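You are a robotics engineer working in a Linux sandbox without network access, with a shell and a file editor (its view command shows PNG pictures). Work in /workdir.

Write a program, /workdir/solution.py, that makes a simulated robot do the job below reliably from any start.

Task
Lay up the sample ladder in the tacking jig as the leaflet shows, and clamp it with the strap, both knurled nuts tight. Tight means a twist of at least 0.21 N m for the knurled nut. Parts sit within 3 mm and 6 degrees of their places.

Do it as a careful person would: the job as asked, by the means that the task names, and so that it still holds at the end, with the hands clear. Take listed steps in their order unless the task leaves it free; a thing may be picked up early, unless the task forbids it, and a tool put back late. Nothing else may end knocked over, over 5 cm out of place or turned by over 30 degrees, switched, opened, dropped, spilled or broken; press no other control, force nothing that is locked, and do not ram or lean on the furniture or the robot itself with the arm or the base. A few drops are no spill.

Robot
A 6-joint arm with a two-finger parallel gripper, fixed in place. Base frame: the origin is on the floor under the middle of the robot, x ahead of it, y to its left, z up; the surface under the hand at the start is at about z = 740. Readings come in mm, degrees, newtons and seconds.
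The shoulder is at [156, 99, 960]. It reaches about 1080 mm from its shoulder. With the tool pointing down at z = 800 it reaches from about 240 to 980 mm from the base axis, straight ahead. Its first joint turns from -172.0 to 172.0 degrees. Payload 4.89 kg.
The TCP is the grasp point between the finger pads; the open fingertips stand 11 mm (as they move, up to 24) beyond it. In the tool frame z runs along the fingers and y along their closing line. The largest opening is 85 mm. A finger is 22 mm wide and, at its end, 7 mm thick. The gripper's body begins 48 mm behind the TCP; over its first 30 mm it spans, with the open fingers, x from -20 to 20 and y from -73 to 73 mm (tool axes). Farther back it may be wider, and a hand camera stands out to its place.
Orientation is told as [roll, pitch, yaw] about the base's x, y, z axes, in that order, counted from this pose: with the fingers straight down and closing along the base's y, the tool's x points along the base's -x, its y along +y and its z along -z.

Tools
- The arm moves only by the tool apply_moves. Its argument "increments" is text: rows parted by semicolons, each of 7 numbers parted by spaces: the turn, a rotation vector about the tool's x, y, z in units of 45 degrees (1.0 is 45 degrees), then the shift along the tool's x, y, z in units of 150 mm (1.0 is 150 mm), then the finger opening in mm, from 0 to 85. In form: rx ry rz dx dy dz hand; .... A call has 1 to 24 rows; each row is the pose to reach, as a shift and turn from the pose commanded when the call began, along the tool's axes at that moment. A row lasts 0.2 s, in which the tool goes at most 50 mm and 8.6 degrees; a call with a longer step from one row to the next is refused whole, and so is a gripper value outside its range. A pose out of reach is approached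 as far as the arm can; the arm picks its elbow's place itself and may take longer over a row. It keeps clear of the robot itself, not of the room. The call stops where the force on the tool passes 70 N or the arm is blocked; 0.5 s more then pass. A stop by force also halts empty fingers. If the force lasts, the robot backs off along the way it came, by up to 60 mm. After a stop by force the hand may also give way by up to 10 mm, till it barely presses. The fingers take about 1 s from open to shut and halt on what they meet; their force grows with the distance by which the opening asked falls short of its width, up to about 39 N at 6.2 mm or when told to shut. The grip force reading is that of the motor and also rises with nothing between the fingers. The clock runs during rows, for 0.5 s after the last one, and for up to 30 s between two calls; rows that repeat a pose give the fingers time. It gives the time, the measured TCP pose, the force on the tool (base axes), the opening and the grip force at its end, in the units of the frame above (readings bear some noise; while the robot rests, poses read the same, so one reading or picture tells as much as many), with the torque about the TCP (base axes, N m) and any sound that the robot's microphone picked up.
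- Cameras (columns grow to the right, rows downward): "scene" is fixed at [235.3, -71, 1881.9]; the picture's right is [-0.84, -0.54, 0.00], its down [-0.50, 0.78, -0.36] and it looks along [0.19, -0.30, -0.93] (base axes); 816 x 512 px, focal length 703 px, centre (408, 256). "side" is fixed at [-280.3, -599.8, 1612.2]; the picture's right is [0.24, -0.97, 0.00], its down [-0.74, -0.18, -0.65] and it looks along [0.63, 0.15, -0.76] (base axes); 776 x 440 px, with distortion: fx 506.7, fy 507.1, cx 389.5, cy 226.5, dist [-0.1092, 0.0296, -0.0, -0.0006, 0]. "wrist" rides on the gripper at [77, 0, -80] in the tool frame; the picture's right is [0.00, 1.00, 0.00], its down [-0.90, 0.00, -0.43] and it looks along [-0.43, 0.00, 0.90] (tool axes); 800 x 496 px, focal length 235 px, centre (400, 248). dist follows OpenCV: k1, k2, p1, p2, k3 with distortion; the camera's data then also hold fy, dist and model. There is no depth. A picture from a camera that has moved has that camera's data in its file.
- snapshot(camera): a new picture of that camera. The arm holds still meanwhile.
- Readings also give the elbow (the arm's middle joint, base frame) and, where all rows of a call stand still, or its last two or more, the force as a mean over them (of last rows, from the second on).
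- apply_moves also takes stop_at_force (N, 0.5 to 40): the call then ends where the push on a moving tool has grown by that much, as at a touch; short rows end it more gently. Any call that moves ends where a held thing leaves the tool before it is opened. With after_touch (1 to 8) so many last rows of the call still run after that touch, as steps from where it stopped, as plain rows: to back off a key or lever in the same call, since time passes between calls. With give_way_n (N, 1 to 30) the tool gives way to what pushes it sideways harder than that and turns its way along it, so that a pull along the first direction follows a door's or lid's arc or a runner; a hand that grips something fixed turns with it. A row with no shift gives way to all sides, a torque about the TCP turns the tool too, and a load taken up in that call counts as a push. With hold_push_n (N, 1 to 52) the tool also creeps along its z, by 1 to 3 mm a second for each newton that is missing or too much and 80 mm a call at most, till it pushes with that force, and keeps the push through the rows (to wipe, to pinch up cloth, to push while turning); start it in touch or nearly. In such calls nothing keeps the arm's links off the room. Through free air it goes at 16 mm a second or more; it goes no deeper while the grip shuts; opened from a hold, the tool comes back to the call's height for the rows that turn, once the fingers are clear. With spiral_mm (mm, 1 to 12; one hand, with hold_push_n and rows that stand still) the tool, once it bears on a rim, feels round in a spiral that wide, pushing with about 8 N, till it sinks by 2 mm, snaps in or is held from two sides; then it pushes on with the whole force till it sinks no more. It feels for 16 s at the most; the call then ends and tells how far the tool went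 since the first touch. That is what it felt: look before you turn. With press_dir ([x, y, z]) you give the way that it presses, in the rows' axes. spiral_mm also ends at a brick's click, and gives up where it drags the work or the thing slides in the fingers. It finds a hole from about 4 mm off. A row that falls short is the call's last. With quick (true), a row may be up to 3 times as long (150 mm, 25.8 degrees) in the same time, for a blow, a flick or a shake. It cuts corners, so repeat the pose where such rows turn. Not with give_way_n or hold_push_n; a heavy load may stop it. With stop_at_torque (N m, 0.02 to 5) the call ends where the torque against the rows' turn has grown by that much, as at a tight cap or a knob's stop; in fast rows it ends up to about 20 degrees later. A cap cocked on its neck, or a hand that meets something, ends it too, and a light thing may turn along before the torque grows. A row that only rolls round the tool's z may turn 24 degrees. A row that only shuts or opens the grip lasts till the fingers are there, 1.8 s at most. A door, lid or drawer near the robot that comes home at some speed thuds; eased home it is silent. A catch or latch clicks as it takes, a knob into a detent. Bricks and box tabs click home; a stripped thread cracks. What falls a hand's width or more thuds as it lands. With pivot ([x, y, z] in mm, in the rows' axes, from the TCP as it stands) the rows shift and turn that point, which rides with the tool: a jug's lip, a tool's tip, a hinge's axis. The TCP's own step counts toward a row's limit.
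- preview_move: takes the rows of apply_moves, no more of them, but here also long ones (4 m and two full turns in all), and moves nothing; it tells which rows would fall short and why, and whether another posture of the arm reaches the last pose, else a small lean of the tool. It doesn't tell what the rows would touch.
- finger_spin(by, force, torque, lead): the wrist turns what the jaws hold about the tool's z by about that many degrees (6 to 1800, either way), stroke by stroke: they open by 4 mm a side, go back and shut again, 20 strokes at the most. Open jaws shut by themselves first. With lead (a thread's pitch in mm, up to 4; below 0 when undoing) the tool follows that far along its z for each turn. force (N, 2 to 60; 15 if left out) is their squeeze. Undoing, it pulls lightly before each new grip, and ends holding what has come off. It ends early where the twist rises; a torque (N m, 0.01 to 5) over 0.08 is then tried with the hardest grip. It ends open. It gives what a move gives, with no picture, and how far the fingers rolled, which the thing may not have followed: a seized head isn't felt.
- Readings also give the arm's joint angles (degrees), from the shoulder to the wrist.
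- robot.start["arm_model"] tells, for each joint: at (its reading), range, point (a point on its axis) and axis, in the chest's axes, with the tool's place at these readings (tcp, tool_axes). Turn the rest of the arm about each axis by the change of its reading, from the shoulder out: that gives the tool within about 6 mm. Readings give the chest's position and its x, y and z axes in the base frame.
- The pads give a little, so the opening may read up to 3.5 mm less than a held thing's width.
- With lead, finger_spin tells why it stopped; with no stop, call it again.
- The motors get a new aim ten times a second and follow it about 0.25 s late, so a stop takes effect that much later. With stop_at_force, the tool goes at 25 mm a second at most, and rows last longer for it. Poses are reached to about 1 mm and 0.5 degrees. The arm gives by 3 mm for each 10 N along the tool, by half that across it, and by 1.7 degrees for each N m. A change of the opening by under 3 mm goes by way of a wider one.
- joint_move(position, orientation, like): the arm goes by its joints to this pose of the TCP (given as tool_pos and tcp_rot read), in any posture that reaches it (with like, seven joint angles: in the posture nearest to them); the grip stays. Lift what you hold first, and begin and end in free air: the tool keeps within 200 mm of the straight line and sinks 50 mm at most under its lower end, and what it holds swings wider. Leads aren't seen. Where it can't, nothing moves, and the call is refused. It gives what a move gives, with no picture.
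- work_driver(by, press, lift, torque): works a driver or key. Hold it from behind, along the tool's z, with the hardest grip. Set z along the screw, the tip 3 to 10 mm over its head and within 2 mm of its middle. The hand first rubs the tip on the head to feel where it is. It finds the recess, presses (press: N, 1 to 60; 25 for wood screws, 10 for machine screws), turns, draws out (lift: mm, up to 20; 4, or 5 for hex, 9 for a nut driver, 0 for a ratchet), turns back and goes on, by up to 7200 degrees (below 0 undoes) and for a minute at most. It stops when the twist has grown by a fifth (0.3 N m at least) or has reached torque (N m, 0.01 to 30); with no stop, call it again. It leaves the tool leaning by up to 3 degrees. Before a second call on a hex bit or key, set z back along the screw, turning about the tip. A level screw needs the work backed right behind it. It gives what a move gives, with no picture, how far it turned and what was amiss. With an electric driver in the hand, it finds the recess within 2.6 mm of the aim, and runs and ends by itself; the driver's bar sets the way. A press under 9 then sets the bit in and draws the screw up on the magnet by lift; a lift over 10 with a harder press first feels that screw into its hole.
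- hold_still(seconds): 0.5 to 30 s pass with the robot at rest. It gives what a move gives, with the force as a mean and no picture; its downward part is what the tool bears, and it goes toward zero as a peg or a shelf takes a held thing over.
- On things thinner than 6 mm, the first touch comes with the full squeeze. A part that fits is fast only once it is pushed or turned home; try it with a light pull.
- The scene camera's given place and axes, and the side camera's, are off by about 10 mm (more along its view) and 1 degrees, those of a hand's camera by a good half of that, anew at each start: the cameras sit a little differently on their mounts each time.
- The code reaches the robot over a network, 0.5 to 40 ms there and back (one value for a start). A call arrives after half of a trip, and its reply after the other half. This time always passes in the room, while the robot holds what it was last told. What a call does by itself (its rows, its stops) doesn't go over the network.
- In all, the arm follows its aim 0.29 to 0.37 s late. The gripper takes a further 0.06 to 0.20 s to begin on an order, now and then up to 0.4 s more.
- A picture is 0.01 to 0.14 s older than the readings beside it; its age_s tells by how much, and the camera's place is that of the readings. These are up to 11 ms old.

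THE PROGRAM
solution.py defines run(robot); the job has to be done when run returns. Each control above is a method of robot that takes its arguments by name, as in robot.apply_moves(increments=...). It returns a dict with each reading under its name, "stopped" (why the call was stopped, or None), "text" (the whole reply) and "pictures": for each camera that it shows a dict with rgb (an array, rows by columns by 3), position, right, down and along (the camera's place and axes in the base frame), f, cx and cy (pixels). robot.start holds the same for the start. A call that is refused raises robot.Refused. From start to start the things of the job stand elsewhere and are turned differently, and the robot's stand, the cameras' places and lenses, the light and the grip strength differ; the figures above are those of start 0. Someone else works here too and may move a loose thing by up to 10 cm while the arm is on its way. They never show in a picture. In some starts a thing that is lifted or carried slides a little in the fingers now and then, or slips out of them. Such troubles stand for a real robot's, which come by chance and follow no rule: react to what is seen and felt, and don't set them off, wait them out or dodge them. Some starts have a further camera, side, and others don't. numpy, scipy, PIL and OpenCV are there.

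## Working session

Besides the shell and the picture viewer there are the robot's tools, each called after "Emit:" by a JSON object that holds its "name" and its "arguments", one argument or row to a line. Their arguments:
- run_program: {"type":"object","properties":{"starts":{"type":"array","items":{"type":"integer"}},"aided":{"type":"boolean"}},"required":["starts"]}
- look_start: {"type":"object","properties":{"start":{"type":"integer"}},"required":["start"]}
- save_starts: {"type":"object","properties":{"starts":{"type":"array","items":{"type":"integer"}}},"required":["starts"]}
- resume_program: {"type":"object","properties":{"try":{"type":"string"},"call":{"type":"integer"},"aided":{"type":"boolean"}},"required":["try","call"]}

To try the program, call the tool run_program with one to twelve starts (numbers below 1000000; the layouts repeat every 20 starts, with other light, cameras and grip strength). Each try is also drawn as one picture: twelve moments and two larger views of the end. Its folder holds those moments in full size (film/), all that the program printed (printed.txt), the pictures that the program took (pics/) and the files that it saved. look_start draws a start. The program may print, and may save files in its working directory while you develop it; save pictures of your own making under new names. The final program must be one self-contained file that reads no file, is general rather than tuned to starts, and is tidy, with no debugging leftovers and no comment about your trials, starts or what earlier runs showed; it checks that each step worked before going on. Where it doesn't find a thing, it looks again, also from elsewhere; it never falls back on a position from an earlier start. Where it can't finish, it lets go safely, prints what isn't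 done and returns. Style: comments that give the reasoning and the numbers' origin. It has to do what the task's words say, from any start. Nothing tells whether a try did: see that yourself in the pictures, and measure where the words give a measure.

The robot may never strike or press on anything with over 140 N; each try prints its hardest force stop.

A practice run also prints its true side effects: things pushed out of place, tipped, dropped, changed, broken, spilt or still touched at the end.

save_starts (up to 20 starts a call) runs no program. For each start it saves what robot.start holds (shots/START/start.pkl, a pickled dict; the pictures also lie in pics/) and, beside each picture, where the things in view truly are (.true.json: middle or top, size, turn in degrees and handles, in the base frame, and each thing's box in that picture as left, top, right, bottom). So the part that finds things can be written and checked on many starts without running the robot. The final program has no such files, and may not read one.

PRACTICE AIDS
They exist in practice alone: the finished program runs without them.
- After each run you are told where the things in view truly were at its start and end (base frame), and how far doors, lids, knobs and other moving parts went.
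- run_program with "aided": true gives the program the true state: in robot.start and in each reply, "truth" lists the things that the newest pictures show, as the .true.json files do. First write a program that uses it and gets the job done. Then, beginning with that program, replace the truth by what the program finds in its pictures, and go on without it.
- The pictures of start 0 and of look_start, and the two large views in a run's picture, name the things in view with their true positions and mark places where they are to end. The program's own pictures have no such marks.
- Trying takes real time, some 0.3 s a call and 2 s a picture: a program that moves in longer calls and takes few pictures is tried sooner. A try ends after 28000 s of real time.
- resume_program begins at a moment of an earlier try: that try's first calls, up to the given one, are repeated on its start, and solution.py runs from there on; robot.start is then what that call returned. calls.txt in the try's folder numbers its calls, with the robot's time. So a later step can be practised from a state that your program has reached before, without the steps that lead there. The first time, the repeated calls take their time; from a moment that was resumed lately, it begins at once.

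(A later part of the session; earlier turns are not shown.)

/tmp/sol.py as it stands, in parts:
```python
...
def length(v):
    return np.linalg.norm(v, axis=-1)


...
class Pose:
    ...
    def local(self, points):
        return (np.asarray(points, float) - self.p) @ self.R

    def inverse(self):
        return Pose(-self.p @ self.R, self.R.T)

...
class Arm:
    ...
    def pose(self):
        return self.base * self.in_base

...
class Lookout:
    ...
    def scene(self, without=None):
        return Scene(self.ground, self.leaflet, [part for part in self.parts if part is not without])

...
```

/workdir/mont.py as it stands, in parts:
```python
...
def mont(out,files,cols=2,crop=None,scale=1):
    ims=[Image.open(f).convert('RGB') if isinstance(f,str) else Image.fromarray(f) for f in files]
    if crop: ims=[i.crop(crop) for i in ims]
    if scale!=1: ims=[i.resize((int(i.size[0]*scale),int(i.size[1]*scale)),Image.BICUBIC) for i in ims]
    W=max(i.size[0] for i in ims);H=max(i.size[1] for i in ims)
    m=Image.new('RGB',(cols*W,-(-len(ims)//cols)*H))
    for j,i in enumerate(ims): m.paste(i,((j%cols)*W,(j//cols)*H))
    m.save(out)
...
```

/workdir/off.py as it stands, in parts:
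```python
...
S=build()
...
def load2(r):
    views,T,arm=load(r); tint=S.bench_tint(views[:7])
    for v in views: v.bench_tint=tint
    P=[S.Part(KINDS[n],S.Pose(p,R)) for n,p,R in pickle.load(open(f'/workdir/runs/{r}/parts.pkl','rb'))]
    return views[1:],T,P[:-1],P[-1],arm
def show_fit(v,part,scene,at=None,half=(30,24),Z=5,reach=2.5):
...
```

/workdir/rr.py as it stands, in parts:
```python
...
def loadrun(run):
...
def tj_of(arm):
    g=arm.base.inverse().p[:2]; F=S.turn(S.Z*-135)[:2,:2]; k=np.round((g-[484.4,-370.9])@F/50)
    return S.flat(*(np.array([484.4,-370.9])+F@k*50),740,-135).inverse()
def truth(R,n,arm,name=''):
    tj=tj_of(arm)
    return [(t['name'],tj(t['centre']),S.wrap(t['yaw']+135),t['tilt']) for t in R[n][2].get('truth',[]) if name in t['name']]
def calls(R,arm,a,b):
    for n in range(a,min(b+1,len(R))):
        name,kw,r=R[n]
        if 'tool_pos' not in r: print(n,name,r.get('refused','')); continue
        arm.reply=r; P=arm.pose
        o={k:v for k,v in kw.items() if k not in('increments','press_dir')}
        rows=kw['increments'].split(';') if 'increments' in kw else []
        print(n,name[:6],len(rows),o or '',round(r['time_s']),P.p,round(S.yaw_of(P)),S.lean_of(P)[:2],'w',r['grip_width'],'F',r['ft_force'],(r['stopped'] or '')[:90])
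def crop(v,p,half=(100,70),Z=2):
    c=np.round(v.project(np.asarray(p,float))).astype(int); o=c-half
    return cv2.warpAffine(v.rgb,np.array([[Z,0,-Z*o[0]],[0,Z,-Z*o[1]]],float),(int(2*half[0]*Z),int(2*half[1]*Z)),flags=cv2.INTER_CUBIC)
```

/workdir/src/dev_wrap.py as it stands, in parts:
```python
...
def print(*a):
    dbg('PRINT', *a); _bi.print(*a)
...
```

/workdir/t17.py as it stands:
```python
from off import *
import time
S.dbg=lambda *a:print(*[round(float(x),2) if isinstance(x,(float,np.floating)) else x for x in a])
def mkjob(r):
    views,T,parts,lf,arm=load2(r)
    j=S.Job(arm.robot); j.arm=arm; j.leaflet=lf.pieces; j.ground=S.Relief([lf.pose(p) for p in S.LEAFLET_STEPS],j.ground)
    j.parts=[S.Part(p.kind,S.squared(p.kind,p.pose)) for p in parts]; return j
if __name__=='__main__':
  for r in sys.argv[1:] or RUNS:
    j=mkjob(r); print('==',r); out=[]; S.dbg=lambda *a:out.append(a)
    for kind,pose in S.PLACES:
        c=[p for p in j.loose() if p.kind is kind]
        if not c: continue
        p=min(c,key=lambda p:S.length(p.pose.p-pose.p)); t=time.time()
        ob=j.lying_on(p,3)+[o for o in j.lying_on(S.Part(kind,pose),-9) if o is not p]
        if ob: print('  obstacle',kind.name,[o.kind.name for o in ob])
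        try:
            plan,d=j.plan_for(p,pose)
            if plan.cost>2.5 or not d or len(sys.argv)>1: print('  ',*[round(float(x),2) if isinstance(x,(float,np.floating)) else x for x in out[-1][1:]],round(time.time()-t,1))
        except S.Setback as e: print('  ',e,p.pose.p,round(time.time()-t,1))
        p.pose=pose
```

```bash
cd /workdir && cat > t20.py <<'EOF'
from rr import *
V,R,arm=loadrun('007_start14')
calls(R,arm,60,80)
print(R[72][2]['text'])
for n in (60,69,82): print(n,truth(R,n,arm,'pin'))
print(tj_of(arm).inverse().p, arm.base.inverse().p)
mont('/tmp/a.png',[V[n].rgb for n in (22,60,69,6)],2)
EOF
python3 t20.py
```

```text
60 snapshot 
61 apply_ 1  92 [ 167.8 -167.    78.1] 90 [-0.  -0.2] w 34.1 F [-0.7, -0.1, 0.4] 
62 apply_ 6 {'stop_at_force': 7} 94 [ 168.8 -167.3   50. ] 90 [-0.1 -0.2] w 34.1 F [-1.1, 0.7, 0.7] 
63 apply_ 1  96 [ 168.9 -167.2   50.2] 90 [-0.1 -0.2] w 15.7 F [-0.4, -1.4, 0.1] 
64 apply_ 2  97 [ 168.7 -167.4   60.9] 90 [ 0.  -0.2] w 15.7 F [-0.4, -0.2, -0.5] 
65 apply_ 20  101 [188.1 161.1  78.7] 90 [ 0.  -0.2] w 15.7 F [0.2, 0.9, 0.3] 
66 apply_ 20  106 [-248.9  160.2   78.2] 90 [-0.1  0.2] w 15.7 F [0.3, 0.7, -1.1] 
67 apply_ 14  109 [-185.4  -54.8   84.9] 90 [-0.4  0.1] w 15.7 F [0.7, -0.7, -0.5] 
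68 apply_ 1  110 [-185.8  -54.    84.6] 90 [-0.4  0.1] w 15.7 F [-0.3, 0.2, -0.4] 
69 snapshot 
70 apply_ 1  111 [-187.   -53.4   84.1] 90 [0.1 0.2] w 15.7 F [-0.9, 0.1, -0.2] 
71 apply_ 10 {'stop_at_force': 4} 113 [-187.   -53.    74.1] 90 [0.1 0.2] w 15.7 F [-0.1, -0.1, -1.4] stopped in row 7: the force on the tool changed by as much as was asked; the commanded pos
72 apply_ 3 {'hold_push_n': 8, 'spiral_mm': 4} 130 [-186.9  -52.5   74.3] 90 [-0.1  0.1] w 15.7 F [0.5, 2.6, 6.5] 
73 apply_ 1  131 [-185.6  -52.4   75.8] 90 [-0.1 -0.2] w 15.7 F [0.2, 0.6, 0.3] 
74 apply_ 2  132 [-185.9  -52.3   85.6] 90 [-0.2 -0.2] w 15.7 F [0.5, 1.0, -0.8] 
75 apply_ 17  136 [-187.3  155.5   60.3] 90 [ 0.2 -0.1] w 15.7 F [-0.3, 0.3, -0.4] 
76 apply_ 1  137 [-187.6  155.3   60.3] 90 [ 0.2 -0.1] w 15.7 F [0.3, 0.4, 0.2] 
77 apply_ 1  138 [-187.6  155.3   60.3] 90 [ 0.2 -0.1] w 15.7 F [0.5, -0.1, -0.2] 
78 apply_ 6 {'stop_at_force': 2.5} 140 [-188.1  155.6   50.2] 90 [ 0.2 -0.1] w 15.7 F [-0.1, -0.3, 0.3] stopped in row 6: the force on the tool changed by as much as was asked; the commanded pos
79 apply_ 1  141 [-188.1  155.6   50.2] 90 [ 0.2 -0.1] w 25.6 F [0.9, 0.5, 0.0] 
80 apply_ 2  142 [-187.8  155.3   72.1] 90 [ 0.2 -0.1] w 25.6 F [0.5, -0.6, 0.0] 
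time_s: 130.1
tool_pos: [685.7, -166.5, 814.2]
tcp_rot: [0.1, 0.1, -45.0]
ft_force: [0.5, 2.6, 6.5]
mean force: [-0.11, 0.1, 7.31]
moment: [0.1, -0.05, 0.0]
grip_width: 15.7
gripper_force: 43.1
joint angles: [-26.9, 33.9, 0.0, 96.9, 130.8, 89.9, 18.2]
elbow: [276.4, -98.3, 1312.3]
joints allow a turn about the tool's z of: [150.0, -190.0]
the tool went since the first touch: [0.4, -0.6, -0.1]
chest position: [0.0, -0.1, 959.9]
chest axes: [[1.0, 0.0, 0.0001], [0.0, 1.0, -0.0001], [-0.0001, 0.0001, 1.0]]
60 [('stop pin', array([ 176. , -166.9,   23. ]), 132.0, 0), ('stop pin', array([387.4, 345.8,  23. ]), -85.0, 0), ('stop pin', array([269.4, 247.5,  23. ]), -89.0, 0), ('stop pin', array([ 506.2, -113.9,   23. ]), 159.0, 0)]
69 [('stop pin', array([-186. ,  -53.7,   58. ]), 129.0, 0), ('stop pin', array([387.4, 345.8,  23. ]), -85.0, 0), ('stop pin', array([269.4, 247.5,  23. ]), -89.0, 0), ('stop pin', array([ 506.2, -113.9,   23. ]), 159.0, 0)]
82 [('stop pin', array([-187.4,  155.6,   23. ]), 128.0, 0), ('stop pin', array([387.4, 345.8,  23. ]), -85.0, 0), ('stop pin', array([269.4, 247.5,  23. ]), -89.0, 0), ('stop pin', array([ 506.2, -113.9,   23. ]), 159.0, 0)]
[ 590.5 -335.5  740. ] [ 590.7 -335.8  739.9]
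```

View /tmp/a.png

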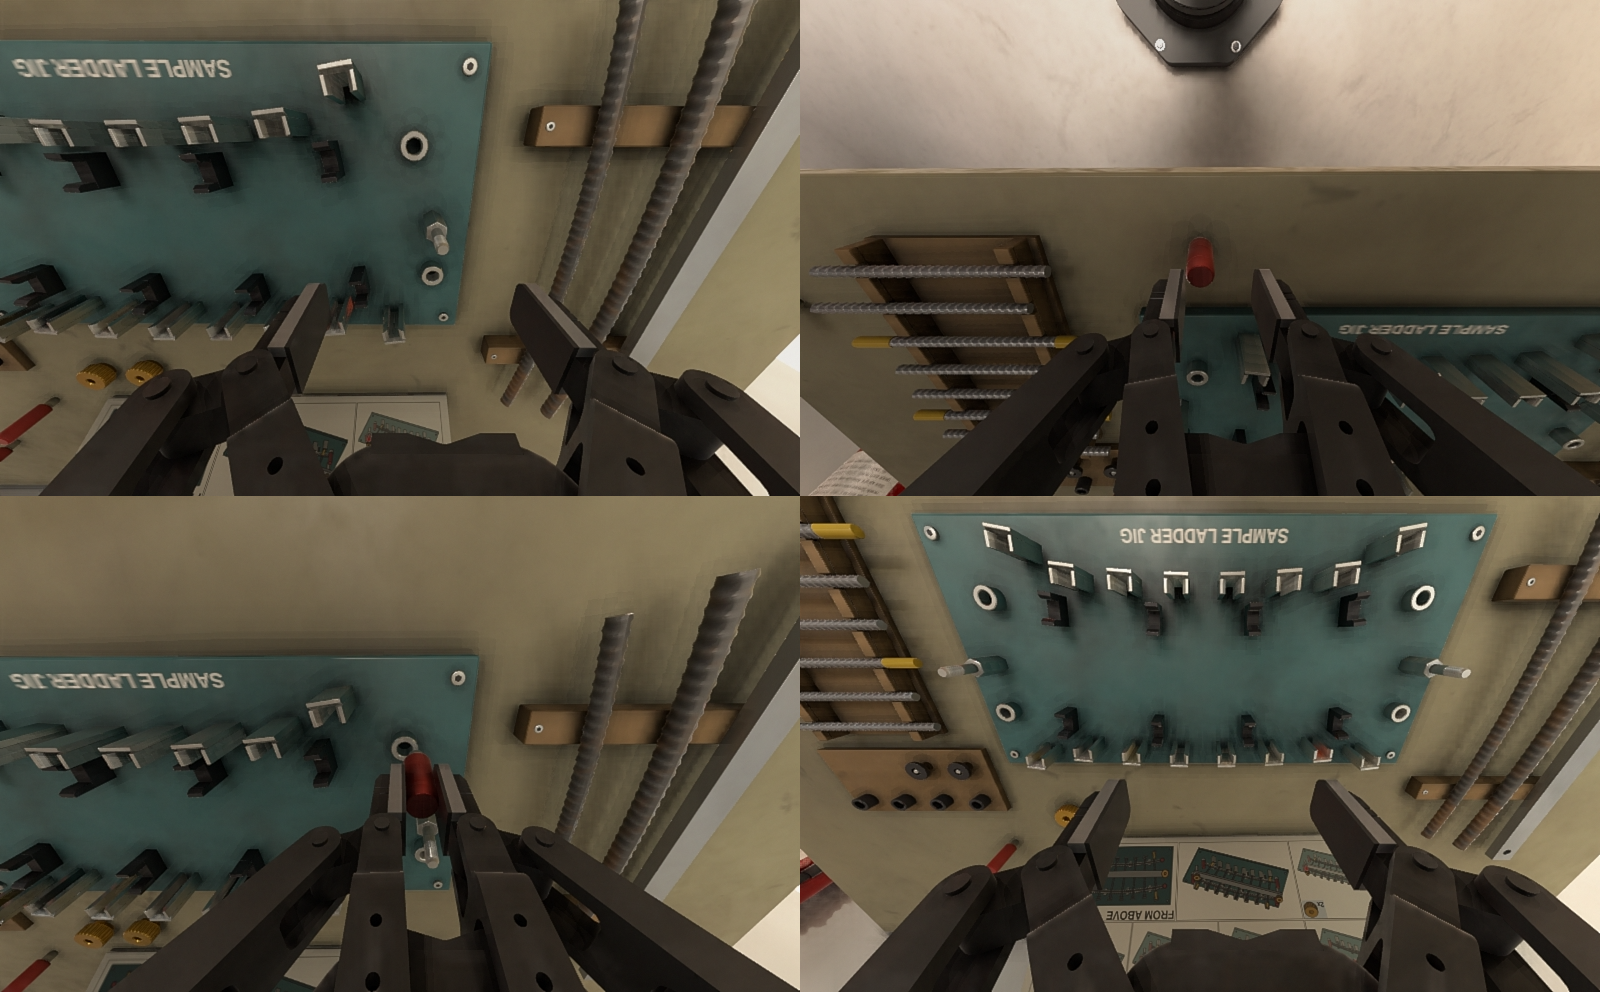

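```bash
cd /workdir && for s in 4 11; do grep calibrated runs/007_start$s/log.txt; grep -v cand runs/007_start$s/log.txt | grep -B9 -A6 PRINT | cut -c1-170; done
```

```text
6 calibrated 8 [ 523.4 -406.   741.4] -134.47 [ 77.   0. -80.]
22 calibrated 45 [ 519.8 -406.4  739.7] -134.93 [ 79.1  -2.6 -78.3]
123 plan stop pin [349.  181.   36.3] True 0.0 ((90, 3, 0, 0), 0, 6) 34 28 [197.1  45.3  41.5] [(90, 0), (90, 0)]
127 confirm stop pin [349.  181.   36.3] [349.1 181.   35.8] [0.5 0.2 0.5] 1.0
127 plan stop pin [349.1 181.   35.8] True 0.0 ((90, 3, 0, 0), 0, 6) 34 28 [197.1  45.3  41.5] [(90, 0), (90, 0)]
129 last look [ 0.1  0.1 -0. ] 1.0
132 gripped 15.7 [-0.3  0.2 -0.3] [-0.1 -0.1 -0. ]
137 in hand [-2.9  0.  -0. ] [-0. -0. -0.] 0.06
138 over [ 0.3 -0.  19.4] [0.  0.1 0. ]
139 lowered [-0.2  0.1 18.1] [-1.1, -0.1, 0.1] [-0.09, 0.01, -0.01] 15.3
140 spiral [-2.9  1.  12.7] stopped in row 3: the held thing left the tool; the commanded pose is now the measured one
141 PRINT Setback with a stop pin: the stop pin did not go into its place
153 confirm long end bar [347.1 -95.2  23.8] [348.1 -95.5  22.2] [-0.3 -0.7 -0. ] 0.96
153 confirm long end bar [350.1  -2.1  23.8] [350.2  -2.2  24.9] [-1.3  0.6  0.2] 0.91
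153 confirm short cross bar [350.1 -32.9  22.1] [350.2 -33.   23.8] [-12.7   0.4   0.1] 0.97
153 confirm short cross bar [ 353.  -126.2   22.4] [ 355.2 -126.7   23.4] [-0.4  2.1 -0.9] 0.98
153 confirm short cross bar [347.2 -64.2  22.3] [347.5 -64.2  23.4] [-11.4   0.3  -0.1] 0.95
153 confirm short cross bar [352.8  28.6  23.2] [353.2  28.9  23.9] [-1.7  0.3  0.2] 0.95
--
166 over [-0.9 -0.1  9.3] [ 0.1 -0.  -0.3]
167 lowered [-0.5  1.2  1.9] [0.0, 0.2, 0.1] [0.05, 0.02, -0.04] 47.8
174 confirm stop pin [191.5 169.2   9.7] [191.7 169.5   7.6] [-0.4 -2.2  0. ] 0.94
174 ==== place 3 stop pin attempt 3 t 238.5
174 plan stop pin [191.7 169.5   7.6] True 10.31 ((55, 3, 0, 0), -6.5, 4.5) 34 28 [197.1  45.3  41.5] [(180, 55), (90, 35)]
178 confirm stop pin [191.7 169.5   7.6] [191.1 169.7   8. ] [-0.9 -0.1  0.5] 0.88
178 plan stop pin [191.1 169.7   8. ] True 10.31 ((55, 3, 0, 0), -6.5, 4.5) 34 28 [197.1  45.3  41.5] [(-180, 55), (90, 35)]
180 last look [ 0.5 -0.2 -0. ] 0.94
184 gripped 15.8 [-0.1 -0.3 -0.6] [-0.  -0.1  0.2]
186 PRINT Setback with a stop pin: stopped in row 9: the held thing left the tool; the commanded pose is now the measured one
198 confirm long end bar [350.2  -2.2  24.9] [350.8  -2.5  22.9] [-1.1 -0.3  0. ] 0.95
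198 confirm short cross bar [350.2 -33.   23.8] [353.2 -36.8  13.9] [-1.5 -5.4  1.6] 0.99
198 confirm short cross bar [353.2  28.9  23.9] [351.1  29.   26. ] [ 1.3  0.2 -0. ] 0.82
198 confirm short cross bar [347.4  59.9  22.9] [347.5  59.9  24. ] [ 2.9  0.5 -0. ] 0.93
198 confirm washer [326.3 116.3  19.1] [326.4 115.8  19.9] [ 6.4  6.  -2. ] 0.94
198 confirm washer [278.5 116.3  18.7] [278.3 115.8  19.6] [ 2.7  4.  -1.3] 0.93
--
272 lowered [-0.4 -0.5  2.3] [0.2, -0.4, -2.5] [-0.03, 0.03, -0.01] 12.4
274 over [0.  0.4 7.3] [0.1 0.  0. ]
275 lowered [1.6 0.1 2.3] [1.0, 0.1, -2.6] [0.0, -0.01, 0.0] 12.4
277 over [ 0.2 -0.5  6.7] [ 0.1 -0.1  0. ]
278 lowered [-1.6 -0.7  2.1] [-0.5, -0.1, -3.2] [0.02, -0.01, -0.03] 12.4
280 over [-1.  -0.6  7. ] [ 0.1  0.1 -0.1]
281 lowered [ 2.4 -0.1  2.3] [2.4, 1.2, -2.7] [-0.04, 0.01, -0.04] 12.4
283 over [1.6 0.5 7.8] [ 0.1 -0.1  0. ]
284 lowered [-1.8  0.6  2.3] [-3.6, -2.1, -1.8] [0.01, -0.01, 0.02] 12.4
285 PRINT Setback with a thin curved bar: the thin curved bar did not go into its place
289 over [-0.3  0.8 17.2] [0.1 0.3 0.1]
290 lowered [-0.1  0.6  1.2] [-0.2, 0.4, -3.9] [0.04, -0.03, 0.02] 12.4
304 confirm knurled nut [ 186.4 -159.5    9.7] [ 186.2 -159.4   10. ] [-1.  -1.4  0.1] 0.86
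304 confirm washer [326.4 115.8  19.9] [326.4 117.   19.8] [-2.2  0.5  0.5] 0.85
304 confirm washer [278.3 115.8  19.6] [277.4 116.1  21.1] [-1.5  1.8  0.3] 0.83
304 confirm stop pin [-178.7  -52.7   40.4] [-179.9  -53.    40.8] [ 0.7  2.  -1.2] 0.97
6 calibrated 8 [ 620.7 -297.7  748.3] -134.95 [ 77.   -0.  -79.9]
22 calibrated 46 [ 625.9 -300.   739.6] -134.99 [ 71.2   2.  -71.3]
54 plan stop pin [148.3 184.1  29.5] True 0.0 ((90, 3, 0, 0), 0, 6) 34 28 [-179.3  -53.1   41.5] [(90, 0), (90, 0)]
58 confirm stop pin [148.3 184.1  29.5] [148.1 184.3  27.5] [ 1.  -1.4 -0.3] 0.85
58 plan stop pin [148.1 184.3  27.5] True 0.0 ((90, 3, 0, 0), 0, 6) 34 28 [-179.3  -53.1   41.5] [(90, 0), (90, 0)]
60 last look [-0.2  0.9 -0. ] 1.0
63 gripped 15.8 [-0.4 -0.5 -0.7] [0.  0.  0.1]
68 in hand [3.4 0.1 0. ] [-0.  0.  0.] 0.23
69 over [ 0.3 -0.7 20.5] [-0.4  0.2 -0.1]
70 lowered [ 0.9  0.7 12.8] [0.0, 0.5, 0.2] [0.06, -0.03, -0.01] 15.6
71 spiral [ 2.7 -1.1  5.8] stopped in row 3: it sank and bears again, or is held from two sides; the commanded pose is now the measured one
72 PRINT Setback with a stop pin: the stop pin did not go into its place
76 over [-0.5  0.5  8.5] [-0.2  0.  -0. ]
77 lowered [-0.  -0.2  6.2] [0.1, 0.1, 0.2] [0.01, 0.03, 0.01] 15.6
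91 confirm thick curved bar [-356.    40.1   24.5] [-355.5   39.8   24.3] [0.4 6.3 0.3] 0.89
91 confirm thin curved bar [-305.3   40.1   22.7] [-305.8   40.    21.5] [ 0.4 -0.2 -0.3] 0.87
91 confirm stop pin [-180.   155.8   35. ] [-180.4  159.4   22.7] [-11.2  -0.8   0. ] 0.3
91 tip [(0.0, 0.03), (0.88, -0.03)]
--
197 over [ 0.1 -0.3 19.2] [ 0.   0.2 -0.1]
198 lowered [ 0.   0.5 -0.3] [0.4, -0.6, 1.1] [0.0, -0.01, 0.04] 15.7
205 confirm stop pin [197.1  45.3  41.5] [197.   45.8  40.2] [ 1.1 -0.2  0.9] 0.94
205 ==== place 4 thick curved bar attempt 1 t 309.2
205 plan thick curved bar [-355.5   39.8   24.3] True 0.35 ((0, 0, 0, 0), 0, 6) 32 26 [ 0. 64. 31.] [(90, 0), (0, 0)]
213 confirm thick curved bar [-355.5   39.8   24.3] [-355.7   40.6   24.9] [-0.2  4.1 -0.3] 0.88
213 plan thick curved bar [-355.7   40.6   24.9] True 0.3 ((0, 0, 0, 0), 0, 6) 32 26 [ 0. 64. 31.] [(90, 0), (0, 0)]
215 last look [-0.7 -0.2 -0. ] 0.66
218 gripped 14.7 [ 0.9  0.7 -0.5] [0.1 0.1 0. ]
220 PRINT Setback with a thick curved bar: stopped in row 8: the held thing left the tool; the commanded pose is now the measured one
232 confirm strap [-404.5   40.4   22.2] [-404.3   40.4   22.7] [-0.   1.1  0. ] 0.98
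232 confirm thin curved bar [-305.8   40.    21.5] [-305.3   40.4   23. ] [-0.   3.   0.4] 0.81
232 confirm stop pin [-179.5  -53.    40.7] [-179.3  -52.9   42.5] [-1.3  2.3  2.2] 0.89
232 confirm stop pin [-196.7   45.3   41. ] [-197.    45.2   41.4] [ 0.4 -1.4 -1.8] 0.95
232 found thick curved bar [array([-345.5,   41.3,   24. ])] missing 0
232 ==== place 4 thick curved bar attempt 2 t 341.1
```

```bash
cd /workdir && cat > t20.py <<'EOF'
from rr import *
ims=[]
for run,ns in (('007_start4',(137,)),('007_start11',(68,))):
    V,R,arm=loadrun(run)
    for n in ns:
        calls(R,arm,n-6,n+4)
        print(V[n].tool.p,[t for t in R[n][2]['truth'] if 'pin' in t['name'] and t['centre'][2]>785])
        print([t for t in truth(R,n,arm,'pin') if t[1][2]>45])
        ims.append(crop(V[n],V[n].tool([0,0,20]),(80,60),4))
V,R,arm=loadrun('007_start4')
for n in V:
    if 250<n<272: print(n,V[n].tool.p,truth(R,n,arm,'thin'))
mont('/tmp/a.png',ims,2)
EOF
python3 t20.py;  grep -v cand runs/007_start4/log.txt | sed -n '/^25[0-9] /,/^272/p' | cut -c1-170; grep -h "in hand" runs/007_start{4,11}/log.txt
```

```text
131 apply_ 6 {'stop_at_force': 7} 182 [348.9 181.2  57.3] 90 [0.1 0.1] w 34.6 F [0.1, 0.2, 0.3] 
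132 apply_ 1  183 [348.9 181.2  57.3] 90 [0.1 0.1] w 15.7 F [-0.5, 0.6, 0.3] 
133 apply_ 2  184 [347.6 181.1  69.8] 90 [0.1 0.1] w 15.7 F [-0.8, 0.3, -0.4] 
134 apply_ 12  187 [196.5  46.4  83.7] 90 [0.1 0.1] w 15.3 F [-0.1, -0.5, -0.4] 
135 apply_ 1  188 [196.5  46.6  83.7] 90 [0.1 0.1] w 15.3 F [0.1, 0.4, -1.4] 
136 apply_ 1  189 [197.5  45.6  82.4] 90 [0.1 0.1] w 15.3 F [-0.2, -0.4, -0.8] 
137 snapshot 
138 apply_ 1  189 [197.5  45.6  82.4] 90 [0.1 0.1] w 15.3 F [0.7, 0.1, -1.5] 
139 apply_ 10 {'stop_at_force': 4} 190 [196.9  45.7  81.1] 90 [0.1 0. ] w 15.3 F [-1.1, -0.1, 0.1] stopped in row 3: the force on the tool changed by as much as was asked; the commanded pos
140 apply_ 3 {'hold_push_n': 8, 'spiral_mm': 4} 194 [194.2  46.6  75.7] 90 [ 0.1 -0.1] w 0.0 F [-0.5, 0.2, 0.1] stopped in row 3: the held thing left the tool; the commanded pose is now the measured one
141 apply_ 1  195 [194.1  45.4  80.8] 90 [ 0.1 -0.1] w 0.0 F [1.2, 0.5, -0.1] 
[197.5  45.6  82.4] []
[]
62 apply_ 7 {'stop_at_force': 7} 100 [148.6 184.7  49.3] 90 [ 0. -0.] w 33.5 F [-0.4, 0.7, -0.1] 
63 apply_ 1  101 [148.6 184.7  49.5] 90 [ 0. -0.] w 15.8 F [0.5, 0.5, 0.4] 
64 apply_ 2  102 [148.  185.   61.4] 90 [ 0. -0.] w 15.8 F [1.4, 1.1, -0.5] 
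65 apply_ 20  107 [-239.3  135.6   63.9] 90 [ 0.1 -0. ] w 16.1 F [0.2, -0.5, -0.3] 
66 apply_ 14  110 [-179.7  -55.1   84.1] 90 [-0.4  0.3] w 15.6 F [-1.1, 4.2, -0.1] 
67 apply_ 1  111 [-179.1  -53.4   83.9] 90 [-0.4  0.2] w 15.6 F [-0.8, 3.0, 0.3] 
68 snapshot 
69 apply_ 1  112 [-179.   -53.4   84. ] 90 [-0.4  0.2] w 15.6 F [-1.5, 3.5, 0.2] 
70 apply_ 10 {'stop_at_force': 4} 114 [-178.3  -51.8   76.3] 90 [-0.3  0.1] w 15.6 F [0.0, 0.5, 0.2] stopped in row 5: the force on the tool changed by as much as was asked; the commanded pos
71 apply_ 3 {'hold_push_n': 8, 'spiral_mm': 4} 121 [-176.6  -53.6   69.3] 90 [-0.3 -0.1] w 15.6 F [0.9, 1.0, 0.7] stopped in row 3: it sank and bears again, or is held from two sides; the commanded pose i
72 apply_ 1  122 [-176.7  -53.9   73.7] 90 [-0.3 -0.1] w 15.6 F [-0.4, 1.4, -0.9] 
[-179.1  -53.4   83.9] []
[]
252 [253.   -3.5  96.6] [('thin curved bar', array([-297.3,   39.6,   24. ]), 90.0, 0)]
254 [-239.9  -66.    94.1] [('thin curved bar', array([-297.3,   39.6,   24. ]), 90.0, 0)]
256 [-339.9  -64.3   88.1] [('thin curved bar', array([-297.3,   39.6,   24. ]), 90.0, 0)]
258 [-316.3  221.    85.1] [('thin curved bar', array([-297.3,   39.6,   24. ]), 90.0, 0)]
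260 [-234.4  256.    87.9] [('thin curved bar', array([-297.3,   39.6,   24. ]), 90.0, 0)]
262 [-304.4   40.9   74.2] [('thin curved bar', array([-297.3,   39.6,   24. ]), 90.0, 0)]
270 [  0.6 -35.8  95. ] [('thin curved bar', array([  0.4, -43.1,  71. ]), 0.0, 0)]
252 confirm thick curved bar [ 0. 64. 31.] [-0.6 65.  30. ] [ 3.3 -0.1  0.1] 0.81
252 ==== place 5 thin curved bar attempt 1 t 342.2
252 plan thin curved bar [-305.3   40.1   22.6] True 5.5 ((0, 0, 0, 0), 0, 3) 30 17.0 [  0. -36.  32.] [(90, 0), (0, 0)]
260 confirm thin curved bar [-305.3   40.1   22.6] [-305.1   40.7   23. ] [-0.   4.1 -0. ] 0.83
260 plan thin curved bar [-305.1   40.7   23. ] True 5.5 ((0, 0, 0, 0), 0, 3) 30 17.0 [  0. -36.  32.] [(90, 0), (0, 0)]
262 last look [-0.3  0.5 -0. ] 0.72
266 gripped 12.4 [-0.   0.3 -0.7] [ 0.  -0.1  0.1]
270 in hand [ 0.9 -0.4  0. ] [ 0.  -0.2  0. ] 0.52
271 over [ 0.5  0.2 40.9] [ 0.1 -0.1  0. ]
272 lowered [-0.4 -0.5  2.3] [0.2, -0.4, -2.5] [-0.03, 0.03, -0.01] 12.4
68 in hand [-0. -0.  0.] [-0.  -0.1 -0. ] 1.0
91 in hand [-0.5 -0.1  0. ] [ 0.  -0.1 -0. ] 1.0
114 in hand [-0.8 -0.   0. ] [ 0.  -0.1  0. ] 1.0
137 in hand [-2.9  0.  -0. ] [-0. -0. -0.] 0.06
213 in hand [0. 0. 0.] [0. 0. 0.] None
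239 in hand [0.1 0.2 0. ] [ 0.  -0.3  0. ] 0.47
270 in hand [ 0.9 -0.4  0. ] [ 0.  -0.2  0. ] 0.52
322 in hand [ 0.4 -0.1  0. ] [ 0.  -0.2  0. ] 0.58
350 in hand [ 0.3 -0.2  0. ] [-0. -0.  0.] 0.63
372 in hand [ 1. -0.  0.] [ 0. -0. -0.] 0.79
398 in hand [ 0.3 -0.   0. ] [-0. -0.  0.] 0.76
420 in hand [ 0.3 -0.1  0. ] [ 0. -0.  0.] 0.71
442 in hand [0.  0.1 0. ] [ 0. -0. -0.] 0.86
465 in hand [-0.9 -0.   0. ] [ 0.  0. -0.] 0.81
487 in hand [ 3.5 -0.   0. ] [-0.   0.1 -0. ] 0.73
509 in hand [ 4.1 -0.1  0. ] [-0.   0.2 -0. ] 0.7
531 in hand [ 2.  -0.1  0. ] [-0.   0.1  0. ] 0.8
553 in hand [ 1.9 -0.1  0. ] [-0.  0. -0.] 0.7
68 in hand [3.4 0.1 0. ] [-0.  0.  0.] 0.23
127 in hand [ 0.4 -0.   0. ] [ 0. -0. -0.] 0.93
150 in hand [-0.6 -0.   0. ] [ 0.  -0.1  0. ] 1.0
174 in hand [-1.7  0.1  0. ] [ 0. -0.  0.] 1.0
196 in hand [-0.7  0.   0. ] [-0. -0.  0.] 0.63
249 in hand [0.6 0.3 0.1] [-0.  -0.2 -0. ] 0.45
280 in hand [-1.  -0.1  0. ] [-0.  -0.2 -0. ] 0.6
308 in hand [1.8 0.3 0. ] [-0.  0. -0.] 0.61
331 in hand [-1.7  0.2 -0. ] [ 0.  -0.1  0. ] 0.72
359 in hand [-0.1  0.3  0. ] [-0.  0.  0.] 0.65
387 in hand [-0.9  0.2  0. ] [ 0. -0. -0.] 0.73
415 in hand [-0.7  0.2  0. ] [ 0. -0. -0.] 0.6
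446 in hand [-1.4  0.3  0. ] [ 0.  0. -0.] 0.61
480 in hand [0.8 0.2 0. ] [0. 0. 0.] 0.56
511 in hand [-0.5  0.2  0. ] [ 0. -0.  0.] 0.6
545 in hand [0.2 0.2 0. ] [-0.  0. -0.] 0.6
573 in hand [0.3 0.3 0. ] [-0.  0.  0.] 0.55
```

View /tmp/a.png

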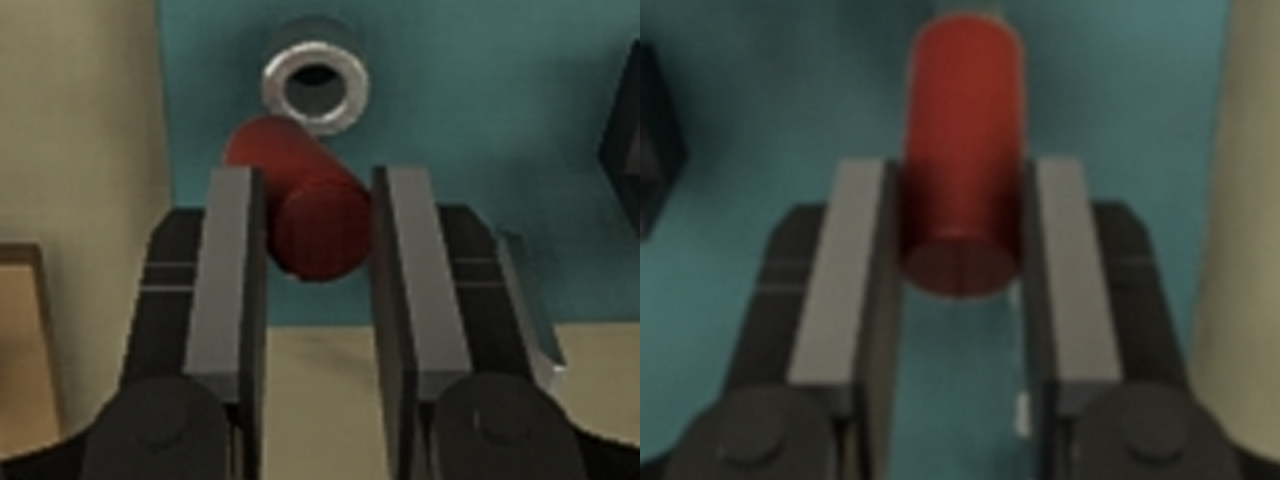

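```bash
cd /workdir && cat > t22.py <<'EOF'
from rr import *
# how held things sit in the tool frame, from the truth
for run in sys.argv[1:]:
    V,R,arm=loadrun(run); print('==',run); last=None
    for n,(name,kw,r) in enumerate(R):
        if 'tool_pos' not in r: continue
        arm.reply=r
        if r['gripper_force']<15 or r['grip_width']<3: last=None; continue
        T=[t for t in truth(R,n,arm) if S.length(t[1]-arm.pose([0,0,20]))<40]
        if not T: continue
        t=min(T,key=lambda t:S.length(t[1]-arm.pose([0,0,20]))); p=arm.pose.local(t[1])
        if last is not None and S.length(p-last)>2: print(n,t[0],last,'->',p,'tilt',t[3],'w',r['grip_width'],r['gripper_force'])
        last=p
EOF
python3 t22.py 007_start0 007_start4 007_start11 007_start14
```

```text
== 007_start0
== 007_start4
133 stop pin [ 0.3 -0.1 26.3] -> [ 0.2 -0.  37.8] tilt 0 w 15.7 24.7
134 stop pin [ 0.2 -0.  37.8] -> [-6.5 -4.8 42.7] tilt 23 w 15.3 42.6
268 thin curved bar [ 0.3 -7.8 21.5] -> [ 0.3 -6.8 23.8] tilt 0 w 12.4 42.7
== 007_start11
65 stop pin [ 0.4  0.5 26.4] -> [-0.1 -1.4 38.9] tilt 6 w 16.1 45.0
66 stop pin [-0.1 -1.4 38.9] -> [ 5.5 -0.1 39.1] tilt 16 w 15.6 44.7
70 stop pin [ 5.8  0.7 39. ] -> [ 8.8  0.  37.3] tilt 27 w 15.6 44.8
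71 stop pin [ 8.8  0.  37.3] -> [11.2  0.4 36.3] tilt 36 w 15.6 45.0
== 007_start14
```

```bash
cd /workdir && cat > ed.py <<'EOF'
def rep(f,*pairs):
    p='/workdir/src/'+f; s=open(p).read()
    for a,b in zip(pairs[::2],pairs[1::2]):
        assert s.count(a)==1,(f,s.count(a),a)
        s=s.replace(a,b)
    open(p,'w').write(s)
def between(f,a,b,new):
    """Replaces from the start of a up to the start of b."""
    p='/workdir/src/'+f; s=open(p).read()
    assert s.count(a)==1,(f,s.count(a),a)
    i=s.index(a); j=s.index(b,i+1) if b else len(s)
    open(p,'w').write(s[:i]+new+s[j:])
EOF
git init -q . 2>/dev/null; printf 'runs\nshots\npics\nstart0\n__pycache__\n*.pkl\n' > .gitignore; git add -A >/dev/null 2>&1; git -c user.name=a -c user.email=a@b commit -qm first 2>&1 | tail -1
cat > t23.py <<'EOF'
from t17 import *
j=mkjob('006_start12')
for p in j.parts:
    if p.kind in (S.NUT,S.PIN): print(p.kind.name,p.pose.p,p.pose.R@p.kind.axis)
print(j.leaflet)
views,T,parts,lf,arm=load2('006_start12')
n=[p for p in parts if p.kind is S.NUT and p.pose.p[0]<200][0]
vs=sorted(views,key=lambda v:S.length(v.camera.p-n.pose.p))[:4]
mont('/tmp/a.png',[show_fit(v,n,j.scene(),half=(50,40),Z=3)[:240] for v in vs],4)
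EOF
python3 t23.py
```

```text
bash: line 93: git: command not found
stop pin [228.6 209.1  29.1] [0. 0. 1.]
stop pin [ 148.5 -174.8   28.3] [0. 0. 1.]
stop pin [236.1  64.4  28.8] [0. 0. 1.]
stop pin [174.9 148.9  28.4] [0. 0. 1.]
knurled nut [516.2 182.3   9.3] [-0.5 -0.5  0.7]
knurled nut [110.7 204.    9.8] [ 0.  0. -1.]
[array([[-185.6,  262.5,    0. ],
       [-185.5,  447.5,    0. ],
       [-185.5,  407.5,  272. ],
       [ 248.4,  262.5,    0. ],
       [ 248.5,  447.5,    0. ],
       [ 248.5,  407.5,  272. ]])]
```

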